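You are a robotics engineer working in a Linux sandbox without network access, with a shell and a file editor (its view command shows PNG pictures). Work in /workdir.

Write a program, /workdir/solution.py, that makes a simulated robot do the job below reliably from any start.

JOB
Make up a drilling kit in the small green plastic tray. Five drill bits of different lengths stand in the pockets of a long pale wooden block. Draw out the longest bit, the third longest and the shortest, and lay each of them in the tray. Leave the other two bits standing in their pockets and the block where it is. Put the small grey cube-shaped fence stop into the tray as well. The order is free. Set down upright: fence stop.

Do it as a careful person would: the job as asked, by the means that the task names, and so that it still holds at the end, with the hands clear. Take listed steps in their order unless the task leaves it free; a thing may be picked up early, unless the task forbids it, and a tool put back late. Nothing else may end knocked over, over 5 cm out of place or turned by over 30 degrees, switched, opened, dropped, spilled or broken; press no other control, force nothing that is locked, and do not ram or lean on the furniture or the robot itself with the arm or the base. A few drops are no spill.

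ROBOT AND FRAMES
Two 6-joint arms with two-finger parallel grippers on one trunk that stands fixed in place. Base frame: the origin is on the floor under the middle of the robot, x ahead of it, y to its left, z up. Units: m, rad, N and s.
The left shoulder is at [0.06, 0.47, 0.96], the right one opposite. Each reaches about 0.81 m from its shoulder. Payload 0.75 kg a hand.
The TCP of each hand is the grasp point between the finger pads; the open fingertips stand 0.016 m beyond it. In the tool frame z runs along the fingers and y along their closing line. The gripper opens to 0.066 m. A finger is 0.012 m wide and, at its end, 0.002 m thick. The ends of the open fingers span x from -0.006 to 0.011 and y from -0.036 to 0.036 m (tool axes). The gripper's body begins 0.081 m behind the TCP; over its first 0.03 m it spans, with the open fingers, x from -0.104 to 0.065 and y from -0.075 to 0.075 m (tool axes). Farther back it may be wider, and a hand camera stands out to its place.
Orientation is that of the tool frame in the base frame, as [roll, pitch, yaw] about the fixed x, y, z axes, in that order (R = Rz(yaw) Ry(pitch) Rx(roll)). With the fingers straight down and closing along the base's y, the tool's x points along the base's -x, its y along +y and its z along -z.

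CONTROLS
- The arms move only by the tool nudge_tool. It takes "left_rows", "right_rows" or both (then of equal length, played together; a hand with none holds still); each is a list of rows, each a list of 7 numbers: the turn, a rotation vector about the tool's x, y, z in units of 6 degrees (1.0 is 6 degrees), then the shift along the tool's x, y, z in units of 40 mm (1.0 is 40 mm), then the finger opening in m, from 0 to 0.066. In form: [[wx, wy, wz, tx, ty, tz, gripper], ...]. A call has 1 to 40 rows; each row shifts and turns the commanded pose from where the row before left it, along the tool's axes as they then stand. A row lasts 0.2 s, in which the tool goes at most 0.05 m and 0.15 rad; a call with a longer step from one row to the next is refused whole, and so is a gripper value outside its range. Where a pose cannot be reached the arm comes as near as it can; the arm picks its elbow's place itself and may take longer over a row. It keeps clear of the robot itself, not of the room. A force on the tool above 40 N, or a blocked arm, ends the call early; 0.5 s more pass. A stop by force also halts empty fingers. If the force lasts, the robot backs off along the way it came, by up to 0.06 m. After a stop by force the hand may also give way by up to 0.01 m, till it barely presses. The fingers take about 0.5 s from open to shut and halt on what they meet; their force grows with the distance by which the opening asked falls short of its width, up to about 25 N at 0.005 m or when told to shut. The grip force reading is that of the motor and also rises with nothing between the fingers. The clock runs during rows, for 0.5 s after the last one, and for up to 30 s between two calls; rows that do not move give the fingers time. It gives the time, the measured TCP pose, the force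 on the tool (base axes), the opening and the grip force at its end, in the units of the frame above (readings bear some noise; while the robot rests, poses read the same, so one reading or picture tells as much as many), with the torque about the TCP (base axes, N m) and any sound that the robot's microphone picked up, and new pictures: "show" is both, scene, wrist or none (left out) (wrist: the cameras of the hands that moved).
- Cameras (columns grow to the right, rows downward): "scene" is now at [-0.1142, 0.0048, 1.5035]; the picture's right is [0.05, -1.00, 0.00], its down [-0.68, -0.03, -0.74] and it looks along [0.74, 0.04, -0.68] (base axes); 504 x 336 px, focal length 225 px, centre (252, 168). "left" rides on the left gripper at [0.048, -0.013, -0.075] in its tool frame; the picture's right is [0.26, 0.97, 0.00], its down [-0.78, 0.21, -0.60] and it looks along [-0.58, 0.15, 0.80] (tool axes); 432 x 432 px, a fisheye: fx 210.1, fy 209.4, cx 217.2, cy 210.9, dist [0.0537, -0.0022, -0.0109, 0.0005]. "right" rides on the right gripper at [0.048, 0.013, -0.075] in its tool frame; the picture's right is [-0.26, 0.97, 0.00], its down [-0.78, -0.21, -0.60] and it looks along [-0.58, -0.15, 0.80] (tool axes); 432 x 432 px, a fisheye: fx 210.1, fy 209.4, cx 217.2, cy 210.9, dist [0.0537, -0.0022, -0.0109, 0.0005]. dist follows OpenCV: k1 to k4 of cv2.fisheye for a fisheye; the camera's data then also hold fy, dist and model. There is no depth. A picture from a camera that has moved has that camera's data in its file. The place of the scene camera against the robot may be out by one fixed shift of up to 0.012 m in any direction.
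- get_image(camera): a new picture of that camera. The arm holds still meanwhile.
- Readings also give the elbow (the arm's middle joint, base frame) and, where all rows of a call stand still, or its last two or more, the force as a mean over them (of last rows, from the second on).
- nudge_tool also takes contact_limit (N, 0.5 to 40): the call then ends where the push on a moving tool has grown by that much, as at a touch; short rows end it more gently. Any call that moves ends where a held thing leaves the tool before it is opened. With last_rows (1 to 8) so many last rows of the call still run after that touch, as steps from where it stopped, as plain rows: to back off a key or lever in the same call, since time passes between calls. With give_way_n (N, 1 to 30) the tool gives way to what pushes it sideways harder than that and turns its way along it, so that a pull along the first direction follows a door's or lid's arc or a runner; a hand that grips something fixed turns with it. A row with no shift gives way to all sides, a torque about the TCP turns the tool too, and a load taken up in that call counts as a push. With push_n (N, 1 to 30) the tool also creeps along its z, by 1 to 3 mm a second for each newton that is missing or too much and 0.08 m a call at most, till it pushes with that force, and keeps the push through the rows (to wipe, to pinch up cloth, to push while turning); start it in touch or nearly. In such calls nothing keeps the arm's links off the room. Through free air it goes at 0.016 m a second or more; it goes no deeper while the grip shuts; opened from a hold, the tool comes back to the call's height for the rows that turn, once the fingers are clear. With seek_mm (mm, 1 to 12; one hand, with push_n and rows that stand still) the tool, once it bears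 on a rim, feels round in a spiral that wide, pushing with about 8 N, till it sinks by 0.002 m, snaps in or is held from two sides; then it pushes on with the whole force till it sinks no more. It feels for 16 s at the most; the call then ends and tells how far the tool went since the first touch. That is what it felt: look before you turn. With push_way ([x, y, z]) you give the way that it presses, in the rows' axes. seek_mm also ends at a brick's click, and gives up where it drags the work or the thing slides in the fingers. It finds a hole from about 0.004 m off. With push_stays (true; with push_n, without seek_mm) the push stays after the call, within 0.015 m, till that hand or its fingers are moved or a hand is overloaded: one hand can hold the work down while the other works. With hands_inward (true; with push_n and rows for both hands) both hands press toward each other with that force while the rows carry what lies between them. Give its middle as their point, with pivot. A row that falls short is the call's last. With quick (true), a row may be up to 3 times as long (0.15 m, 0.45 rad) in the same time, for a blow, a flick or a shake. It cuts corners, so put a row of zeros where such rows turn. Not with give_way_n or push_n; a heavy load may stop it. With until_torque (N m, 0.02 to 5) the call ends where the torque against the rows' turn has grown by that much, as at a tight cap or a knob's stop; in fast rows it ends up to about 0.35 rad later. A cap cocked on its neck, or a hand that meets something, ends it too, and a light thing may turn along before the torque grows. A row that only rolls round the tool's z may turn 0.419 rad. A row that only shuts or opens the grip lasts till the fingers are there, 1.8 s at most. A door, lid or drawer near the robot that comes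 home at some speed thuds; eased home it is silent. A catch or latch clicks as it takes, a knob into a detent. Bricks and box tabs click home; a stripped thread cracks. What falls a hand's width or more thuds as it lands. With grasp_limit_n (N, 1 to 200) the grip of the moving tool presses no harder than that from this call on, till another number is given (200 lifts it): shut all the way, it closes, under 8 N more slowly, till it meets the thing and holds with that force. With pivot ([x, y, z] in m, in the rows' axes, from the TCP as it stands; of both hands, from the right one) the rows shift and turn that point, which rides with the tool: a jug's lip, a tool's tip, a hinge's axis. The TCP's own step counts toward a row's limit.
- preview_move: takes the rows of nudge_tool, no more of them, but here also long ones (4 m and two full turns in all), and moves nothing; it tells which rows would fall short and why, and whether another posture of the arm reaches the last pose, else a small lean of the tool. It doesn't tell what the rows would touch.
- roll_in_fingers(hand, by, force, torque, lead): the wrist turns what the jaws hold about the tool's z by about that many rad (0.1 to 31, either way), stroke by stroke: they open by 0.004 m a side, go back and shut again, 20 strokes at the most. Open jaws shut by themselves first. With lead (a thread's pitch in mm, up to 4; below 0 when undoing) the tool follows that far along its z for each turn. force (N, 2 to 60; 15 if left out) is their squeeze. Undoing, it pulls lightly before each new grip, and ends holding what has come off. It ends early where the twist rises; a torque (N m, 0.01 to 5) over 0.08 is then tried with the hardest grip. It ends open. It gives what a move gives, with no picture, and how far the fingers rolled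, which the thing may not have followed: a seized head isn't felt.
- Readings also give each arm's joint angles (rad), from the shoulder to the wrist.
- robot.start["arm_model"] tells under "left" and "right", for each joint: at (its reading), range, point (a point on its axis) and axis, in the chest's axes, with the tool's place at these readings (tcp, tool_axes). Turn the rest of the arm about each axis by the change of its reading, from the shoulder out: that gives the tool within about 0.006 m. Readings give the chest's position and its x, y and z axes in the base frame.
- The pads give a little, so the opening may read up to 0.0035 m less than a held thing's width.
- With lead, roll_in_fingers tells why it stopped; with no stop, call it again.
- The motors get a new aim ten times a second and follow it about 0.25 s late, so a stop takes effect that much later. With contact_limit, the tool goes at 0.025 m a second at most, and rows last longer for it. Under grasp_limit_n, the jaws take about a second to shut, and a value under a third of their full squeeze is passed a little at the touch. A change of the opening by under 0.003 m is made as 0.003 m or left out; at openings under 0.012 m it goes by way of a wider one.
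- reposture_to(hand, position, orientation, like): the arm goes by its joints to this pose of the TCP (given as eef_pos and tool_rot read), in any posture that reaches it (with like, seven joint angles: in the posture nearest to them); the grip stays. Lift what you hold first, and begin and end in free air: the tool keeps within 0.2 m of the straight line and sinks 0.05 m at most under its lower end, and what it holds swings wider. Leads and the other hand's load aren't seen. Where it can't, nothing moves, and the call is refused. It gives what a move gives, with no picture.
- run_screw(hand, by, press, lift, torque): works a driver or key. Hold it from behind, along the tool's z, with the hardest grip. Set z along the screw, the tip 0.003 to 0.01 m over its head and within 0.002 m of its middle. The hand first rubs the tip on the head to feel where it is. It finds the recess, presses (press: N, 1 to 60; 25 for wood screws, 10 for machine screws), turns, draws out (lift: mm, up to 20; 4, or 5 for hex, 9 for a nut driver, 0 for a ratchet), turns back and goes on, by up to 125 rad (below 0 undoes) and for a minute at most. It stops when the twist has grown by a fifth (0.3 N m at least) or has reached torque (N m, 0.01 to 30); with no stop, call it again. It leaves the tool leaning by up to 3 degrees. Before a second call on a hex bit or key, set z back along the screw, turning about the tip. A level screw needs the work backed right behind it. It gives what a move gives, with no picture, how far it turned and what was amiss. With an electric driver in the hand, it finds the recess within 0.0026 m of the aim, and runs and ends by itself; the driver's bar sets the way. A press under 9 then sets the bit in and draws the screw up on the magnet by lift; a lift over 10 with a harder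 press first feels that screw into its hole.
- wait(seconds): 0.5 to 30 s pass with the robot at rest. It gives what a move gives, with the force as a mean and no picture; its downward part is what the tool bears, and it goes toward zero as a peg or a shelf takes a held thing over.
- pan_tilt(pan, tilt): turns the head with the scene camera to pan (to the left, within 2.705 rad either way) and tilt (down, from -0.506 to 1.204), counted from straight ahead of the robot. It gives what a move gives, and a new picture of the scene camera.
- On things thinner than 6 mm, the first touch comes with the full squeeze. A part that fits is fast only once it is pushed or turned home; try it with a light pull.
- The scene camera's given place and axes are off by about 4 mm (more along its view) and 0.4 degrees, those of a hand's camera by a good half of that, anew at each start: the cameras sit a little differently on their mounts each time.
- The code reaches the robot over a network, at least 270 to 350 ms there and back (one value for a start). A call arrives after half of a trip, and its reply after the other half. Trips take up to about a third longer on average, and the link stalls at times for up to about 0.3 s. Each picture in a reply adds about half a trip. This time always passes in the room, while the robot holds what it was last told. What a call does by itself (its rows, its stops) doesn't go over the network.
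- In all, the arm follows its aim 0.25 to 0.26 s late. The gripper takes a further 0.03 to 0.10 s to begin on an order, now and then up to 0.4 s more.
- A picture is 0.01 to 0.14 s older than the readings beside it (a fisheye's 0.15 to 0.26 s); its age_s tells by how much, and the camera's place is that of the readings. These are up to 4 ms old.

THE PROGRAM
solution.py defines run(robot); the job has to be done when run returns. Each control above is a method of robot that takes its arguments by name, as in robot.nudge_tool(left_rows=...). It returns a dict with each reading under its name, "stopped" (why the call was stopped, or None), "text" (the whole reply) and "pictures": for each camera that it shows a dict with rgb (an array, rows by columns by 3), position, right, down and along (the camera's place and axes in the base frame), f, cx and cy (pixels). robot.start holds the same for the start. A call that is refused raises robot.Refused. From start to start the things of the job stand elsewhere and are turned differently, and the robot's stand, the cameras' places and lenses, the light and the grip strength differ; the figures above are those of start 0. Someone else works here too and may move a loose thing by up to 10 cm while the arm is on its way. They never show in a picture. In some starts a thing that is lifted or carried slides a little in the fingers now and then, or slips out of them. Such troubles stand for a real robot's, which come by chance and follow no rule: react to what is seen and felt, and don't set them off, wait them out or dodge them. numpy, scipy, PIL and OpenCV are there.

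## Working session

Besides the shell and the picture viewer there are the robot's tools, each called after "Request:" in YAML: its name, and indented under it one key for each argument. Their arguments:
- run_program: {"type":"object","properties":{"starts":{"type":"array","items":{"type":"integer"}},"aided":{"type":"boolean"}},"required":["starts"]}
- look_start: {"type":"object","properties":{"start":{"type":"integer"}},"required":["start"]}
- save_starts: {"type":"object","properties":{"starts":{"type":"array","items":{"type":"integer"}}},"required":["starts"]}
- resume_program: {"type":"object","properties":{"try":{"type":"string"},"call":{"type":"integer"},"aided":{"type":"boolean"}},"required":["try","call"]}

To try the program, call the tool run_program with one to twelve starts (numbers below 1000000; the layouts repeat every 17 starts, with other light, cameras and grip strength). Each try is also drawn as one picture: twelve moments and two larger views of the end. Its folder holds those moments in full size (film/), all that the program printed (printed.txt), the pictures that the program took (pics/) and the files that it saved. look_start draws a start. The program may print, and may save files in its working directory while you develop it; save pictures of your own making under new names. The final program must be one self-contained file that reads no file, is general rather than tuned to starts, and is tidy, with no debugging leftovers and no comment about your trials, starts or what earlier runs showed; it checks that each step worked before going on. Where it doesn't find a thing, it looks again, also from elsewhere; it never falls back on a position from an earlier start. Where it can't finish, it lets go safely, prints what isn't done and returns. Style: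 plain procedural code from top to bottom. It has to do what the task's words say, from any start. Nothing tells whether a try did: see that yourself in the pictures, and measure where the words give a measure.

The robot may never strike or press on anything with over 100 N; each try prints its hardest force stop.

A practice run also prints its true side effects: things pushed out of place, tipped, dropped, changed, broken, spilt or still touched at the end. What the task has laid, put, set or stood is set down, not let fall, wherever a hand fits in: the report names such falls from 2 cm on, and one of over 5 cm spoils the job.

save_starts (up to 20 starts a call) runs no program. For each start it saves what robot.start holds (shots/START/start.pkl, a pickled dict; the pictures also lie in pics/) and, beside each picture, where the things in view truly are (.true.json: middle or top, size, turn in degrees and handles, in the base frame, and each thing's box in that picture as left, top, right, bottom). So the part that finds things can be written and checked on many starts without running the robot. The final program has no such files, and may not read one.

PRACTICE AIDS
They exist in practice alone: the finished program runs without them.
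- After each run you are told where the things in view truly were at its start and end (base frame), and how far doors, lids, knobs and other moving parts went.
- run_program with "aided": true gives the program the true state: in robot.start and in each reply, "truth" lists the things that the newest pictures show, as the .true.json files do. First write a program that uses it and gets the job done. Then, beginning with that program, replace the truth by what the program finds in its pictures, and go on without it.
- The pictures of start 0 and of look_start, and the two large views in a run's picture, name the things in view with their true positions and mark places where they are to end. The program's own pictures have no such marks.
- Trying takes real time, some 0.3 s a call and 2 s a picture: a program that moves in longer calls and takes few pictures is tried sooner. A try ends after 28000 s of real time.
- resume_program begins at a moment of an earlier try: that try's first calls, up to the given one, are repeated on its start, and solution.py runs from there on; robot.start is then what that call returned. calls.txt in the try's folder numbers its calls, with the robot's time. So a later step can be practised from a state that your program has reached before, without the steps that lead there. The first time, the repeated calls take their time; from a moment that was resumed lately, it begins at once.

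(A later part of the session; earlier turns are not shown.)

```bash
cd /workdir && ls && cat build.sh && wc -l src/*.py && cat src/a_head.py src/b_view.py
```

```text
__pycache__
build.sh
camlib.py
dev.py
explore1.py
explore2.py
kin.py
mont.py
moves.py
my
old
pics
pics.py
runs
shots
show.py
solution.py
src
start0
t1.py
t10.py
t11.py
t12.py
t13.py
t14.py
t15.py
t16.py
t17.py
t18.py
t19.py
t2.py
t20.py
t21.py
t22.py
t23.py
t24.py
t25.py
t26.py
t27.py
t28.py
t29.py
t3.py
t4.py
t5.py
t6.py
t7.py
t8.py
t9.py
x_pinch.py
#!/bin/sh
cd /workdir
if [ "$1" = final ]; then cat src/[a-y]_*.py > solution.py; else cat src/[a-z]_*.py > solution.py; fi
python3 -m py_compile solution.py && wc -l solution.py
  123 src/a_head.py
  195 src/b_view.py
  240 src/c_find.py
  250 src/d_arm.py
  349 src/e_task.py
   50 src/z_dev.py
 1207 total
"""Make up a drilling kit: three drill bits and the fence stop go into the green tray.

The scene camera finds the things roughly. A hand camera then fits a model of each thing to
its picture, which places the thing relative to the fingers whatever the joints' error is.
A pose is a pair (position, rotation matrix) in the base frame. Lengths are in metres.
"""
import itertools

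import cv2
import numpy as np
from scipy import ndimage
from scipy.spatial.transform import Rotation

DEG = np.pi / 180
UP = np.array([0.0, 0.0, 1.0])
ORIGIN = np.zeros(3), np.eye(3)

# The things of the job. Each has its origin in the middle of its underside, x along its length.
BENCH_Z = 0.861
TRAY_SIZE = np.array([0.200, 0.140, 0.030])
TRAY_INSIDE = np.array([0.188, 0.128])
TRAY_FLOOR = 0.004
BLOCK_SIZE = np.array([0.200, 0.050, 0.024])
POCKETS_X = 0.030 * np.arange(-3, 4)
POCKET_WIDTH = 0.012
POCKET_FLOOR = 0.004
BITS_TOP = 0.125
STOP_SIZE = np.array([0.050, 0.034, 0.042])
KNOB_LENGTH = 0.008
KNOB_HEIGHT = 0.026

# Where the kit is meant to go in the tray, whose x points away from the robot.
STOP_PLACE = (0.056, -0.026)
BIT_PLACES = ((-0.012, 0.036), (-0.030, 0.008), (-0.038, -0.022))

# One finger in the tool frame, y counted from its pad: the tapering end and the thick root.
FINGER_END = np.array([[8.2, 0.2, 16.4], [7.5, 2.1, 17.7], [-1.5, 0.3, 16.1], [-1.5, 2.2, 16.5],
                       [17.4, 5.4, -32], [18, 22.4, -32], [-18, 4.7, -32], [-18, 22.4, -32]]) / 1000
FINGER_ROOT = np.array([[x, y, z] for x, z in [(17, -32), (23, -40), (26, -49), (19, -58), (19, -72),
                                               (-19, -72), (-18, -32)] for y in (5, 29)]) / 1000
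PAD = np.array([0.0025, 0.0, 0.005])
OPEN = 0.066
AJAR = 0.020


class Trouble(Exception):
    """A step did not work out."""


# ---------------------------------------------------------------- geometry

def unit(v):
    return v / np.linalg.norm(v, axis=-1, keepdims=True)


def turn(rotvec):
    return Rotation.from_rotvec(rotvec).as_matrix()


def about_z(angle):
    c, s = np.cos(angle), np.sin(angle)
    return np.array([[c, -s, 0], [s, c, 0], [0, 0, 1]])


def about_y(angle):
    c, s = np.cos(angle), np.sin(angle)
    return np.array([[c, 0, s], [0, 1, 0], [-s, 0, c]])


def turn_between(a, b):
    """The rotation vector, in base axes, that takes orientation a to b."""
    return Rotation.from_matrix(b @ a.T).as_rotvec()


def wrap(angle):
    return (angle + np.pi) % (2 * np.pi) - np.pi


def bearing(v):
    return np.arctan2(v[1], v[0])


def to_base(pose, points):
    return np.asarray(points, float) @ pose[1].T + pose[0]


def to_local(pose, points):
    return (np.asarray(points, float) - pose[0]) @ pose[1]


def chain(outer, inner):
    return to_base(outer, inner[0]), outer[1] @ inner[1]


def relative(outer, pose):
    return to_local(outer, pose[0]), outer[1].T @ pose[1]


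def tool_for(thing, held):
    """The tool's pose that brings a thing, held at a pose in the tool frame, to a pose in the room."""
    axes = thing[1] @ held[1].T
    return thing[0] - axes @ held[0], axes


def shifted(pose, by):
    return pose[0] + by, pose[1]


def standing(x, y, yaw):
    return np.array([x, y, BENCH_Z]), about_z(yaw)


def box_corners(size):
    return np.array(list(itertools.product((-0.5, 0.5), (-0.5, 0.5), (0, 1)))) * size


def grid(*axes):
    return np.stack(np.meshgrid(*axes, indexing='ij'), -1).reshape(-1, len(axes))


def span(reach, step):
    return step * np.arange(-round(reach / step), round(reach / step) + 1)


# ---------------------------------------------------------------- pictures

def make_view(picture):
    """A picture with its camera's pose; 'hidden' marks the pixels that show nothing of the room."""
    u, _, vt = np.linalg.svd(np.array([picture['right'], picture['down'], picture['along']], float).T)
    rgb = np.asarray(picture['rgb'], np.float32)
    view = {'rgb': rgb, 'pose': (np.array(picture['position'], float), u @ vt),
            'focal': np.array([picture['f'], picture.get('fy', picture['f'])]),
            'centre': np.array([picture['cx'], picture['cy']]) - 0.5,
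            'dist': picture['dist'] if picture.get('model') == 'fisheye' else None,
            'hidden': np.zeros(rgb.shape[:2], np.float32)}
    if view['dist'] is not None:
        rows, columns = np.indices(rgb.shape[:2])
        view['hidden'][np.hypot(columns - view['centre'][0], rows - view['centre'][1]) > 1.04 * picture['f']] = 1
    return view


def project(view, points):
    local = to_local(view['pose'], points)
    xy, z = local[..., :2], local[..., 2:]
    if view['dist'] is None:
        return view['centre'] + view['focal'] * xy / np.maximum(z, 1e-6)
    radius = np.linalg.norm(xy, axis=-1, keepdims=True) + 1e-12
    angle = np.minimum(np.arctan2(radius, z), 1.6)
    bend = np.polyval([*view['dist'][::-1], 1], angle ** 2)
    return view['centre'] + view['focal'] * xy * angle * bend / radius


def sample(image, pixels, outside=0.0):
    return ndimage.map_coordinates(image, [pixels[..., 1], pixels[..., 0]], order=1, cval=outside)


def is_seen(view, pixels):
    return sample(view['hidden'], pixels, 1.0) < 0.01


def blur(image, sigma):
    return cv2.GaussianBlur(image, (0, 0), sigma)


def disc(width):
    return cv2.getStructuringElement(cv2.MORPH_ELLIPSE, (int(width) | 1, int(width) | 1))


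def outline(corners, eye, step, trim=0.1):
    """Points and tangents round the silhouette of a convex body, the body to the tangents' right."""
    rays = corners - eye
    ahead = unit(unit(rays).mean(0))
    across = unit(np.cross(ahead, [0.3, 0.5, 0.8]))
    flat = rays @ np.array([across, np.cross(ahead, across)]).T / np.maximum(rays @ ahead, 1e-4)[:, None]
    ring = corners[cv2.convexHull((flat * 1000).astype(np.float32), returnPoints=False)[:, 0]]
    points, tangents = [], []
    for a, b in zip(ring, np.roll(ring, -1, 0)):
        for share in np.linspace(trim, 1 - trim, max(2, int(np.linalg.norm(b - a) / step))):
            points.append(a + share * (b - a))
            tangents.append(unit(b - a))
    return np.array(points), np.array(tangents)


def silhouette(view, corners, grow=0):
    """The mask of a convex body, given by its corners in the base frame."""
    mask = np.zeros(view['hidden'].shape, np.uint8)
    ring = project(view, outline(corners, view['pose'][0], 0.004, 0.0)[0])
    cv2.fillPoly(mask, [np.round(ring).astype(np.int32)], 1)
    return (cv2.dilate(mask, disc(2 * grow)) if grow else mask).astype(np.float32)


def hide(view, corners, grow=4):
    """The same view with a convex body masked out."""
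    return dict(view, hidden=np.maximum(view['hidden'], silhouette(view, corners, grow)))


def greenness(view):
    r, g, b = cv2.split(blur(view['rgb'], 0.7))
    return np.clip((g - np.maximum(r, b)) / 40, -1.5, 1.5)


def greyness(view):
    """High on bare light metal, low on the mat, on wood and in the tray."""
    r, g, b = cv2.split(blur(view['rgb'], 0.7))
    return np.clip((2 * (b - g) - np.maximum(g - r, 2 * (r - g))) / 60, -1.2, 0.3)


def darkness(view):
    return -blur(view['rgb'], 0.6).mean(2) / 100


def thin_darkness(view, width):
    """By what share each pixel is darker than its surroundings, for marks under so many pixels wide."""
    grey = blur(view['rgb'], 0.6).mean(2)
    return 1 - (grey + 10) / (cv2.morphologyEx(grey, cv2.MORPH_CLOSE, disc(width)) + 10)


# ---------------------------------------------------------------- fitting a model to a picture

def cross_sections(view, image, points, tangents, offsets):
    """The image's values across a model's lines, at offsets in pixels to each line's right."""
    pixels = project(view, points)
    along = unit(project(view, points + 1e-4 * tangents) - pixels)
    normals = np.stack([-along[:, 1], along[:, 0]], 1)
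    spots = pixels[:, None] + offsets[:, None] * normals[:, None]
    values = np.mean([sample(image, spots + s * along[:, None]) for s in (-1.5, 0, 1.5)], 0)
    return pixels, normals, values, is_seen(view, spots)


def best_match(pixels, normals, response, offsets, least):
    """Where each cross section responds most, with a weight that is 0 where it responds too little."""
    rows = np.arange(len(response))
    best = np.argmax(response * (1 - 0.4 * (offsets / offsets.max()) ** 2), 1)
    around = np.clip(best[:, None] + np.arange(-3, 4), 0, len(offsets) - 1)
    peak = response[rows, best]
    share = np.maximum(response[rows[:, None], around] - 0.6 * peak[:, None], 1e-9)
    offset = (share * offsets[around]).sum(1) / share.sum(1)
    return pixels + offset[:, None] * normals, normals, np.clip(peak / least - 1, 0, 1)


def match_edges(view, image, points, tangents, reach, least):
    """Find, near a model's edges, the steps up of the image toward the body."""
    offsets = span(reach + 4, 0.5)
    pixels, normals, values, seen = cross_sections(view, image, points, tangents, offsets)
    step = ndimage.gaussian_filter1d(values, 2.4, axis=1, order=1) * 6
    step *= ndimage.minimum_filter1d(seen, 9, axis=1)
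    return best_match(pixels, normals, step[:, 8:-8], offsets[8:-8], least)


def refine(view, pose, match, reaches, slack):
    """Move a pose till a model lies on what `match` finds, in ever narrower searches.

    match(pose, reach) gives model points, their pixels as found, the normals and the weights.
    slack is how far the pose may be off: three lengths and three angles, in base axes.
    Returns the pose and, for each model point in view, whether it came to lie on its match.
    """
    start, slack, change = pose, np.asarray(slack, float), np.zeros(6)

    def moved(by):
        return start[0] + by[:3], turn(by[3:]) @ start[1]

    def misfit(by):
        return ((project(view, to_base(moved(by), points)) - found) * normals).sum(1)

    for reach in reaches:
        points, found, normals, weights = match(moved(change), reach)
        for softness in (reach, reach / 2, max(0.7, reach / 4)):
            error = misfit(change)
            slope = np.stack([(misfit(change + d) - error) / 1e-5 for d in np.eye(6) * 1e-5], 1)
            trust = 0.5 * weights / (1 + (error / softness) ** 2) ** 2
            change = change - np.linalg.solve(slope.T * trust @ slope + np.diag(slack ** -2.0),
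                                              slope.T @ (trust * error) + change / slack ** 2)
    in_view = is_seen(view, project(view, to_base(moved(change), points)))
    return moved(change), ((weights > 0.2) & (np.abs(misfit(change)) < 1.3))[in_view]


def fit_contour(view, image, contour, pose, reaches, slack, least):
    """Fit a body to the steps of an image; contour gives its outline as seen from a point."""
    def match(pose, reach):
        points, tangents = contour(to_local(pose, view['pose'][0]))
        return (points, *match_edges(view, image, to_base(pose, points), tangents @ pose[1].T, reach, least))

    return refine(view, pose, match, reaches, slack)


def best_placing(view, pose, score, shifts, yaws):
    """The best of a grid of shifts (own axes) and turns; score takes a function from model points to pixels."""
    best = (-np.inf, pose)
    for yaw in yaws:
        axes = pose[1] @ about_z(yaw)
        origins = to_base(pose, shifts)
        marks = score(lambda points: project(view, origins[:, None] + points @ axes.T))
        if marks.max() > best[0]:
            best = (marks.max(), (origins[marks.argmax()], axes))
    return best


# ---------------------------------------------------------------- the fingers in their camera

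def finger_bodies(shape, gap):
    return [(shape + [0, gap / 2, 0]) * [1, side, 1] for side in (-1, 1)]


def fit_fingers(view, tool, gap):
    """The camera's pose in the tool frame, as the fingers in its picture show it; None if they don't show well."""
    image = np.clip(darkness(view), -1.1, 0)

    def match(pose, reach):
        eye = to_local(pose, view['pose'][0])
        points, tangents = map(np.vstack, zip(*[outline(body, eye, 0.0015, 0.03)
                                                for body in finger_bodies(FINGER_END, gap)]))
        end = points[:, 2] > -0.02
        points, tangents = points[end], tangents[end]
        return (points, *match_edges(view, image, to_base(pose, points), tangents @ pose[1].T, reach, 0.1))

    pose, good = refine(view, tool, match, (14, 9, 5, 3, 2), [0.003] * 3 + [0.3 * DEG] * 3)
    return relative(pose, view['pose']) if good.mean() > 0.8 else None
```

```bash
cd /workdir && cat src/c_find.py
```

```text
# ---------------------------------------------------------------- finding the things

def plan_image(view, image, z, xs, ys):
    """An image as it lies on the level plane at height z."""
    return sample(image, project(view, grid(xs, ys, [z]))).reshape(len(xs), len(ys))


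def bench_grid(step):
    """Coordinates along x and y over the space before the robot."""
    return np.arange(0.2, 1.0, step), np.arange(-0.65, 0.65, step)


def peaks(score, xs, ys, apart, count):
    """The best separate places of a plan image, as (score, row, column)."""
    tops = np.argwhere(score == ndimage.maximum_filter(score, int(2 * apart / (xs[1] - xs[0]))))
    return sorted(((score[i, j], i, j) for i, j in tops), reverse=True)[:count]


def contrast_score(view, image, contour, pose, margin):
    """A score for best_placing: how much higher an image is just inside a contour than just outside."""
    eye = to_local(pose, view['pose'][0])
    points, tangents = contour(eye)
    inward = unit(np.cross(points - eye, tangents)) * margin

    def score(pixels_of):
        inner, outer = pixels_of(points + inward), pixels_of(points - inward)
        seen = is_seen(view, inner) & is_seen(view, outer)
        return ((sample(image, inner) - sample(image, outer)) * seen).mean(1)

    return score


def tray_contour(eye):
    """The tray's outline without the foot of its long sides, where a label may hide the green."""
    points, tangents = outline(box_corners(TRAY_SIZE), eye, 0.004)
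    green = (points[:, 2] > 0.001) | (np.abs(points[:, 0]) > 0.078)
    return points[green], tangents[green]


def spot_trays(view):
    """The place, if any, where a picture of the whole bench shows the tray."""
    xs, ys = bench_grid(0.004)
    green = np.maximum(greenness(view), 0)
    patch = cv2.filter2D(plan_image(view, green, BENCH_Z + 0.015, xs, ys), -1, disc(33) / disc(33).sum())
    _, i, j = peaks(patch, xs, ys, 0.1, 1)[0]
    placings = []
    for yaw in np.arange(0, 180, 3) * DEG:
        pose = standing(xs[i], ys[j], yaw)
        score = contrast_score(view, green, tray_contour, pose, 0.008)
        placings.append(best_placing(view, pose, score, grid(span(0.045, 0.003), span(0.024, 0.003), [0]), [0]))
    mark, pose = max(placings, key=lambda placing: placing[0])
    return [pose] if mark > 0.3 else []


def fit_tray(view, guess):
    """The tray in a hand camera's picture, near a guess, or None."""
    green = greenness(view)
    score = contrast_score(view, blur(np.maximum(green, 0), 2), tray_contour, guess, 0.006)
    for reach, step, swing in ((0.036, 0.006, 8), (0.12, 0.01, 24)):
        shifts = grid(span(reach, step), span(reach, step), span(0.012, 0.012))
        pose = best_placing(view, guess, score, shifts, span(swing, 4) * DEG)[1]
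        pose, good = fit_contour(view, green, tray_contour, pose, (16, 10, 6, 3, 2),
                                 [0.02, 0.02, 0.015, 3 * DEG, 3 * DEG, 10 * DEG], 0.12)
        if good.sum() > 45 and good.mean() > 0.75:
            return pose
    return None


def spot_blocks(view):
    """Places, best first, where a picture of the whole bench shows a row of thin upright things."""
    xs, ys = bench_grid(0.003)
    dark = np.minimum(thin_darkness(view, 7), 0.45)
    pale = blur(cv2.morphologyEx(view['rgb'][..., 0], cv2.MORPH_CLOSE, disc(7)), 2)
    top = BENCH_Z + BLOCK_SIZE[2]
    pockets = plan_image(view, dark, top, xs, ys)
    posts = np.mean([plan_image(view, dark, top + z, xs, ys) for z in np.arange(0.01, 0.06, 0.007)], 0)
    on_wood = np.clip(plan_image(view, pale, top, xs, ys) / np.percentile(pale, 90), 0, 1) ** 2
    yaws = np.arange(0, 180, 3) * DEG
    scores = []
    for yaw in yaws:
        def moved(image, x, y=0.0):
            di, dj = (about_z(yaw) @ [x, y, 0])[:2] / 0.003
            return cv2.warpAffine(image, np.float32([[1, 0, -dj], [0, 1, -di]]), image.shape[::-1])

        hole = pockets - np.maximum(moved(pockets, 0.015), moved(pockets, -0.015))
        post = posts - np.maximum(moved(posts, 0.015), moved(posts, -0.015))
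        score = sum(moved(hole, x) for x in POCKETS_X) + sum(moved(post, x) for x in POCKETS_X[1:-1])
        scores.append(score * np.min([moved(on_wood, x) for x in POCKETS_X], 0))
    scores = np.array(scores)
    return [standing(xs[i], ys[j], yaws[scores[:, i, j].argmax()])
            for score, i, j in peaks(scores.max(0), xs, ys, 0.06, 3) if score > 0.3]


def pocket_edges(eye, filled):
    """Points and tangents on the pockets' rims; a bit hides the far part of its pocket."""
    points, tangents = [], []
    for number, x in enumerate(POCKETS_X):
        for quarter in range(4):
            tangent, outward = about_z(quarter * np.pi / 2)[:, :2].T
            for share in (-0.3, 0, 0.3):
                offset = POCKET_WIDTH * (0.5 * outward + share * tangent)
                if number not in filled or offset @ unit((eye - [x, 0, 0]) * [1, 1, 0]) > 0.001:
                    points.append(offset + [x, 0, BLOCK_SIZE[2]])
                    tangents.append(tangent)
    return np.array(points), np.array(tangents)


def match_lines(view, image, points, tangents, reach, least):
    """Find, near a model's lines, the middles of the ridges of an image."""
    offsets = span(reach + 10, 0.5)
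    pixels, normals, values, seen = cross_sections(view, image, points, tangents, offsets)
    ridge = ndimage.gaussian_filter1d(values, 5, axis=1) * ndimage.minimum_filter1d(seen, 21, axis=1)
    return best_match(pixels, normals, ridge[:, 20:-20], offsets[20:-20], least)


def fit_block(view, guess, filled, reach):
    """The block in a hand camera's picture, within `reach` of a guess, or None.

    filled lists the pockets known to hold a bit; None if that isn't known yet.
    """
    dark = thin_darkness(view, 27)
    soft = blur(dark, 1.5)
    eye = to_local(guess, view['pose'][0])
    near = np.array([0, np.sign(eye[1]), 0])
    mouths = np.array([[x, 0, BLOCK_SIZE[2]] for x in POCKETS_X])

    def score(pixels_of):
        middle = pixels_of(mouths + 0.002 * near)
        around = [sample(soft, pixels_of(mouths + by)) for by in ([0.013, 0, 0], [-0.013, 0, 0], 0.013 * near)]
        return (np.minimum(sample(soft, middle) - np.max(around, 0), 0.3) * is_seen(view, middle)).sum(1)

    def match(pose, reach):
        points, tangents = pocket_edges(to_local(pose, view['pose'][0]), range(1, 6) if filled is None else filled)
        found = match_edges(view, dark, to_base(pose, points), tangents @ pose[1].T, reach, 0.08)
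        if not filled:
            return (points, *found)
        shafts = grid(POCKETS_X[list(filled)], [0], BLOCK_SIZE[2] + np.arange(0.012, 0.056, 0.003))
        lines = match_lines(view, dark, to_base(pose, shafts), pose[1][:, 2], reach, 0.12)
        return (np.vstack([points, shafts]), np.vstack([found[0], lines[0]]), np.vstack([found[1], lines[1]]),
                np.concatenate([found[2], 0.3 * lines[2]]))

    pose = best_placing(view, guess, score, grid(span(reach, 0.003), span(reach, 0.003), span(reach / 2, 0.005)),
                        span(max(2, 200 * reach), 2) * DEG)[1]
    pose, good = refine(view, pose, match, (5, 4, 3, 2), [0.01, 0.01, 0.01, 2.5 * DEG, 2.5 * DEG, 5 * DEG])
    return pose if good.sum() > 30 and good.mean() > 0.65 else None


def standing_bit(view, block, pocket):
    """The length of the bit in a pocket (0 if it is empty, None if it is hidden) and its lean along the row."""
    dark = thin_darkness(view, 27)
    heights = np.arange(BLOCK_SIZE[2] + 0.012, 0.15, 0.001)

    def across(lean, by):
        points = grid(POCKETS_X[pocket] + by, [0], heights)
        points[:, 0] += lean * (points[:, 2] - BLOCK_SIZE[2] / 2)
        pixels = project(view, to_base(block, points)).reshape(len(by), -1, 2)
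        return sample(dark, pixels) * is_seen(view, pixels), is_seen(view, pixels)

    lean = max(span(0.22, 0.02), key=lambda lean: across(lean, span(0.002, 0.0005))[0][:, :45].mean())
    middle, seen = across(lean, span(0.004, 0.0005))
    sides = [across(lean, side * np.array([0.008, 0.009, 0.010]))[0].min(0) for side in (-1, 1)]
    contrast = middle.max(0) - np.maximum(*sides)
    usual = np.median(contrast[:30])
    end = np.argmax(np.cumsum(np.minimum(contrast, usual) - 0.5 * usual))
    if usual < 0.15:
        return (0.0 if seen[:, :30].mean() > 0.8 else None), 0.0
    return (heights[end] - POCKET_FLOOR if seen[:, end:end + 5].all() else None), lean


def spot_stops(view):
    """Places, best first, where a picture of the whole bench shows a small light grey thing."""
    xs, ys = bench_grid(0.003)
    light = np.clip(blur(view['rgb'], 0.7).mean(2) / np.percentile(view['rgb'], 85), 0, 1)
    grey = plan_image(view, np.clip(greyness(view) + 0.7, 0, 0.7) * light, BENCH_Z + 0.03, xs, ys)
    ring = (disc(35) - np.pad(disc(25), 5)).astype(np.float32)
    on_bench = cv2.filter2D(plan_image(view, (light > 0.6).astype(np.float32), BENCH_Z + 0.03, xs, ys), -1,
                            ring / ring.sum())
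    score = cv2.filter2D(grey, -1, disc(13) / disc(13).sum()) - cv2.filter2D(grey, -1, ring / ring.sum())
    score *= on_bench
    return [standing(xs[i], ys[j], 0.0) for score, i, j in peaks(score, xs, ys, 0.04, 3) if score > 0.1]


def stop_contour(eye):
    return outline(box_corners(STOP_SIZE), eye, 0.0015)


def fit_stop(view, guess, *reaches):
    """The stop's body in a hand camera's picture, within one of some reaches of a guess, or None."""
    grey = greyness(view)
    soft, corners = blur(grey, 2), box_corners(STOP_SIZE)
    rough = contrast_score(view, blur(grey, 4), lambda eye: outline(box_corners(0.04), eye, 0.008), guess, 0.008)
    middles = {tuple(best_placing(view, guess, rough, grid(span(reach, 0.005), span(reach, 0.005), [0]), [0])[1][0])
               for reach in reaches}
    starts = []
    for middle, yaw in itertools.product(middles, span(85, 10) * DEG):
        pose = (np.array(middle), guess[1] @ about_z(yaw))
        sight = unit(to_local(pose, view['pose'][0]))
        shifts = grid(span(0.009, 0.003), span(0.009, 0.003), [0])[:, None] + span(0.012, 0.012)[:, None] * sight
        score = contrast_score(view, soft, stop_contour, pose, 0.003)
        starts.append(best_placing(view, pose, score, shifts.reshape(-1, 3), [0]))
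    fits = [fit_contour(view, grey, stop_contour, pose, (8, 5, 3, 2), [0.015, 0.015, 0.01, DEG, DEG, 15 * DEG], 0.08)
            for _, pose in sorted(starts, key=lambda start: -start[0])[:4]]
    pose, good = max(fits, key=lambda fit: fit[1].sum())
    top = (silhouette(view, to_base(pose, corners[corners[:, 2] > 0])) > 0) & (view['hidden'] == 0)
    if good.sum() > 70 and good.mean() > 0.65 and top.any() and np.percentile(grey[top], 25) > -0.45:
        return pose[0], about_z(bearing(pose[1][:, 0]))
    return None


def dullness(view, width):
    """By what share each pixel has less colour than its surroundings: high on thin steel things."""
    colour = np.ptp(blur(view['rgb'], 0.7), axis=2)
    return 1 - (colour + 5) / (cv2.morphologyEx(colour, cv2.MORPH_CLOSE, disc(width)) + 5)


def fit_lying_bit(view, near, reach, length):
    """The likeliest level pose of a bit of some length within `reach` of a point, and its mark from 0 to 1."""
    step = 0.0015
    xs, ys = (near[axis] + span(reach + length, step) for axis in (0, 1))
    seen = plan_image(view, 1 - view['hidden'], near[2], xs, ys)
    dull = plan_image(view, np.minimum(dullness(view, 25), 0.6) / 0.6, near[2], xs, ys) * seen
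    offsets = span(length / 2 + 0.015, step)
    spots = grid(offsets, offsets, [0])
    best = (-np.inf, None)
    for yaw in np.arange(0, 180, 3) * DEG:
        x, y = (spots @ about_z(yaw))[:, :2].T

        def mean_over(part, least):
            kernel = part.reshape(len(offsets), -1) / part.sum()
            return cv2.filter2D(dull, -1, kernel) / np.maximum(cv2.filter2D(seen, -1, kernel), least)

        beside = [mean_over((np.abs(x) < length / 2) & (np.abs(y - side) < 0.0015), 0.3) for side in (-0.009, 0.009)]
        beyond = mean_over((np.abs(np.abs(x) - length / 2 - 0.008) < 0.006) & (np.abs(y) < 0.0015), 0.3)
        marks = mean_over((np.abs(x) < length / 2) & (np.abs(y) < 0.0015), 0.8) - sum(beside) / 2 - beyond / 4
        marks[np.hypot(*np.meshgrid(xs - near[0], ys - near[1], indexing='ij')) > reach] = -np.inf
        i, j = np.unravel_index(marks.argmax(), marks.shape)
        if marks[i, j] > best[0]:
            best = (marks[i, j], (np.array([xs[i], ys[j], near[2]]), about_z(yaw)))
    return best[1], best[0]
```

```bash
cd /workdir && cat src/d_arm.py
```

```text
# ---------------------------------------------------------------- the arms

# The six joints: waist, shoulder, elbow, forearm roll, wrist pitch, wrist roll.
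SHOULDERS = {'left': np.array([0.06, 0.47, 0.96]), 'right': np.array([0.06, -0.47, 0.96])}
JOINT_SIGNS = {'left': np.array([-1, 1, 1, -1, 1, -1]), 'right': np.ones(6)}
UPPER_ARM, FOREARM, HAND_LENGTH, ELBOW_BEND = 0.3059, 0.300, 0.1998, 0.1974
JOINTS_LOW = np.array([-2.0, -1.5, 0.55, -2.6, 0.15, -2.86])
JOINTS_HIGH = np.array([2.0, 1.15, 2.8, 2.6, 2.05, 2.86])
CLEAR_Z = BENCH_Z + 0.2

# By how much friction and weight keep each joint's reading above its aim, as the joint rises and as it falls.
LAG_RISING = np.array([-0.1, 0.4, -0.15, -0.2, -0.1, -0.2]) * DEG
LAG_FALLING = np.array([0.1, 2.3, 0.7, 0.2, 0.35, 0.2]) * DEG


def pointing(heading, tilt, roll=0.0):
    """Tool axes whose fingers lean from straight down toward a heading; at roll 0 the camera is below them."""
    return about_z(heading) @ about_y(np.pi - tilt) @ about_z(roll)


def forward(hand, joints):
    waist = about_z(joints[0])
    upper_arm, forearm = waist @ about_y(joints[1] + ELBOW_BEND), waist @ about_y(joints[1] + joints[2])
    axes = forearm @ about_z(joints[3]) @ about_y(joints[4]) @ about_z(joints[5])
    return SHOULDERS[hand] + UPPER_ARM * upper_arm[:, 2] + FOREARM * forearm[:, 2] + HAND_LENGTH * axes[:, 2], axes


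def inverse(hand, pose):
    """The joints for a pose; the arm is straight where the pose lies beyond its reach."""
    wrist = pose[0] - HAND_LENGTH * pose[1][:, 2] - SHOULDERS[hand]
    far = np.linalg.norm(wrist)
    waist, slope = bearing(wrist), np.arccos(wrist[2] / far)
    upper_arm = slope - np.arccos(min(1, (far ** 2 + UPPER_ARM ** 2 - FOREARM ** 2) / (2 * far * UPPER_ARM)))
    forearm = slope + np.arccos(min(1, (far ** 2 + FOREARM ** 2 - UPPER_ARM ** 2) / (2 * far * FOREARM)))
    rest = (about_z(waist) @ about_y(forearm)).T @ pose[1]
    return np.array([waist, upper_arm - ELBOW_BEND, forearm - upper_arm + ELBOW_BEND, bearing(rest[:, 2]),
                     np.arccos(np.clip(rest[2, 2], -1, 1)), np.arctan2(rest[2, 1], -rest[2, 0])])


def can_reach(cell, hand, *poses):
    joints = np.array([inverse(hand, pose) for pose in poses]) - cell[hand]['offsets']
    return bool(np.all((joints > JOINTS_LOW) & (joints < JOINTS_HIGH)))


def within_reach(cell, hand, pose):
    """A pose, drawn toward the shoulder as far as the arm needs it."""
    inward = unit((SHOULDERS[hand] - pose[0]) * [1, 1, 0])
    while inverse(hand, pose)[2] < JOINTS_LOW[2]:
        pose = shifted(pose, 0.005 * inward)
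    return pose


def nearer_hand(point):
    return min(SHOULDERS, key=lambda hand: np.linalg.norm(point - SHOULDERS[hand]))


def read_joints(cell, hand):
    return np.delete(cell['reply'][hand + '_joint angles'], 2) * JOINT_SIGNS[hand]


def read_gap(cell, hand):
    return cell['reply'][hand + '_finger_gap']


def hand_pose(cell, hand):
    """Where the tool is, by the joints' readings and their offsets as the camera has shown them."""
    return forward(hand, read_joints(cell, hand) + cell[hand]['offsets'])


def swing_to(cell, hand, pose):
    """Go by the joints, through free air."""
    arm, before = cell[hand], read_joints(cell, hand)
    aim = inverse(hand, pose) - arm['offsets']
    position, axes = forward(hand, aim)
    cell['reply'] = cell['robot'].reposture_to(
        hand=hand, position=position.tolist(), orientation=Rotation.from_matrix(axes).as_euler('xyz').tolist(),
        like=np.insert(aim * JOINT_SIGNS[hand], 2, 0).tolist())
    moved = read_joints(cell, hand) - before
    arm.update(aim=aim, ways=np.sign(moved) * (np.abs(moved) > 0.5 * DEG))
    check_not_stopped(cell, hand)


def check_not_stopped(cell, hand):
    if cell['reply']['stopped']:
        cell[hand].update(aim=read_joints(cell, hand), ways=np.zeros(6))
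        raise Trouble(f"the {hand} arm was stopped ({cell['reply']['stopped']})")


def play(cell, hand, aims, **options):
    """Lead the arm's aim through a list of joint angles, one row for each."""
    arm = cell[hand]
    poses = [forward(hand, joints) for joints in [arm['aim'], *aims]]
    steps = [relative(a, b) for a, b in zip(poses, poses[1:])]
    rows = [[*(Rotation.from_matrix(axes).as_rotvec() / (6 * DEG)).tolist(), *(shift / 0.04).tolist(), arm['gap']]
            for shift, axes in steps]
    for first in range(0, len(rows), 40):
        cell['reply'] = cell['robot'].nudge_tool(**{hand + '_rows': rows[first:first + 40]}, **options)
        arm['aim'] = aims[min(first + 40, len(aims)) - 1]
        check_not_stopped(cell, hand)


def straight_path(hand, start, goal, pace):
    """Joint angles that take the TCP along a straight line, in steps of at most `pace`."""
    end, origin = inverse(hand, goal), forward(hand, start)[0]

    def at(share):
        mixed = start + share * (end - start)
        joints = inverse(hand, (origin + share * (goal[0] - origin), forward(hand, mixed)[1]))
        return mixed + wrap(joints - mixed)

    samples = [forward(hand, at(share))[1] for share in np.linspace(0, 1, 11)]
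    swing = 10 * max(np.linalg.norm(turn_between(a, b)) for a, b in zip(samples, samples[1:]))
    count = 1 + int(max(np.linalg.norm(goal[0] - origin) / pace, swing / 0.12))
    return [at(step / count) for step in range(1, count + 1)]


def travel(cell, hand, *goals, pace=0.02):
    """Take the tool along straight lines through some poses, leading each joint by its lag."""
    arm, joints = cell[hand], read_joints(cell, hand)
    lag, path, aims = joints - arm['aim'], [joints + arm['offsets']], []
    for goal in goals:
        path += straight_path(hand, path[-1], goal, pace)
    for wanted in path[1:] - arm['offsets']:
        ways = np.sign(wanted - joints) * (np.abs(wanted - joints) > 0.05 * DEG)
        turning, band = (ways != 0) & (ways != arm['ways']), LAG_FALLING - LAG_RISING
        if turning.any():
            lag = lag + turning * np.where(ways > 0, np.clip(LAG_RISING - lag, -band, 0),
                                           np.clip(LAG_FALLING - lag, 0, band))
            aims.append(joints - lag)
        arm['ways'], joints = np.where(ways, ways, arm['ways']), np.where(ways, wanted, joints)
        aims.append(joints - lag)
    play(cell, hand, aims + aims[-1:])


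def move_to(cell, hand, *goals, pace=0.02, within=0.002):
    """Travel, then correct till the readings show the tool at the last pose."""
    limit = 0.02
    for _ in range(4):
        travel(cell, hand, *goals, pace=pace)
        goals = goals[-1:]
        miss = np.linalg.norm(hand_pose(cell, hand)[0] - goals[0][0])
        if miss < within:
            return
        if miss > max(limit, within + 0.012):
            raise Trouble(f'something is in the way of the {hand} hand')
        limit = 0.008


def rise(cell, hand, height):
    """Take the tool straight up a little, then on up to a height."""
    tool = hand_pose(cell, hand)
    if tool[0][2] < height - 0.02:
        steps = sorted({min(0.04, height - tool[0][2]), height - tool[0][2]})
        goals = [within_reach(cell, hand, shifted(tool, step * UP)) for step in steps]
        move_to(cell, hand, *goals, pace=0.015, within=0.006 if cell[hand]['load'] else 0.02)


def touch_down(cell, hand, pose):
    """Lower the tool to a pose and on, till it stays behind because it bears on something."""
    for depth in (0.002, 0.006, 0.010, 0.014):
        travel(cell, hand, shifted(pose, -depth * UP), pace=0.004)
        if hand_pose(cell, hand)[0][2] > pose[0][2] - depth + 0.002:
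            return


def set_gap(cell, hand, gap):
    cell[hand]['gap'] = gap
    play(cell, hand, [cell[hand]['aim']] * 3)
    return read_gap(cell, hand)


def go_over(cell, hand, pose):
    """Go to a pose by way of a height that clears the things on the bench, the other arm out of the way."""
    park(cell, 'left' if hand == 'right' else 'right')
    rise(cell, hand, CLEAR_Z)
    swing_to(cell, hand, within_reach(cell, hand, shifted(pose, max(0, CLEAR_Z - pose[0][2]) * UP)))
    travel(cell, hand, pose)


def park(cell, hand):
    """Put an arm out to its side, where it hides nothing from the scene camera."""
    pose = SHOULDERS[hand] * [0, 1.17, 0] + [0.25, 0, 1.12], pointing(0, 10 * DEG)
    if np.linalg.norm(hand_pose(cell, hand)[0] - pose[0]) > 0.08:
        rise(cell, hand, CLEAR_Z)
        swing_to(cell, hand, pose)


# ---------------------------------------------------------------- looking with a hand

def look(cell, hand):
    """A picture from a hand's camera, posed by the corrected joints, with the fingers and their load masked out."""
    arm = cell[hand]
    play(cell, hand, [arm['aim']], show='wrist')
    reply, gap = cell['reply'], read_gap(cell, hand)
    view = make_view(reply['pictures'][hand])
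    as_read = np.array(reply[hand + '_eef_pos']), Rotation.from_euler('xyz', reply[hand + '_tool_rot']).as_matrix()
    if arm['gap'] > 0:
        arm['mount'] = fit_fingers(view, as_read, gap) or arm['mount']
    tool = hand_pose(cell, hand)
    view['pose'] = chain(tool, arm['mount'] or relative(as_read, view['pose']))
    for body in finger_bodies(FINGER_END, gap) + finger_bodies(FINGER_ROOT, gap):
        view = hide(view, to_base(tool, body))
    if arm['load']:
        view = hide(view, to_base(chain(tool, arm['load']['held']), box_corners(arm['load']['size'])), 8)
    return view


def level_by(cell, hand, view, seen):
    """Correct the joints' offsets, and the view, by a thing that stands level on the bench. Gives its true pose."""
    joints = read_joints(cell, hand) + cell[hand]['offsets']
    in_tool = relative(forward(hand, joints), seen)

    def misfit(change):
        position, axes = chain(forward(hand, joints + change), in_tool)
        return np.array([*axes[:2, 2] / (0.8 * DEG), (position[2] - BENCH_Z) / 0.002])

    doubt = np.diag((np.array([0.7, 0.7, 1, 2, 2, 6]) * DEG) ** 2)
    error = misfit(np.zeros(6))
    slope = np.stack([(misfit(d) - error) / 1e-5 for d in np.eye(6) * 1e-5], 1)
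    cell[hand]['offsets'] -= doubt @ slope.T @ np.linalg.solve(slope @ doubt @ slope.T + np.eye(3), error)
    view['pose'] = chain(hand_pose(cell, hand), relative(forward(hand, joints), view['pose']))
    return chain(hand_pose(cell, hand), in_tool)


def clearance(points, boxes):
    """How near a set of points, or each of several sets, comes to some boxes, each a pose and a size."""
    beyond = (np.maximum(np.abs(to_local(pose, points) - UP * size / 2) - size / 2, 0) for pose, size in boxes)
    return np.sqrt(np.min([np.einsum('...i,...i', way, way).min(-1) for way in beyond], 0, initial=1.0))


def hull_points(corners, count):
    """Points over the faces of a convex body."""
    lines = [np.linspace(a, b, count)[1:-1] for a, b in itertools.combinations(corners, 2)]
    return np.vstack([corners, *lines])


def hand_points(gap):
    """Points over the fingers, their rail, the camera and the bracket opposite it, in the tool frame."""
    rail = grid(span(0.03, 0.01), span(0.075, 0.0075), [-0.081])
    camera = grid(np.linspace(0.03, 0.065, 5), span(0.028, 0.007), [-0.072, -0.086, -0.1])
    bracket = grid(np.linspace(-0.104, -0.03, 9), span(0.024, 0.008), [-0.081, -0.111])
    ends = [hull_points(corners, 5) for corners in finger_bodies(FINGER_END, gap)]
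    return np.vstack([rail, camera, bracket, *ends, *finger_bodies(FINGER_ROOT, gap)])


def tray_walls(tray):
    middle, thickness = (TRAY_SIZE[:2] + TRAY_INSIDE) / 4, (TRAY_SIZE[:2] - TRAY_INSIDE) / 2
    return [(shifted(tray, side * middle[axis] * tray[1][:, axis]),
             np.where(np.arange(3) == axis, thickness[axis], TRAY_SIZE)) for axis in (0, 1) for side in (-1, 1)]
```

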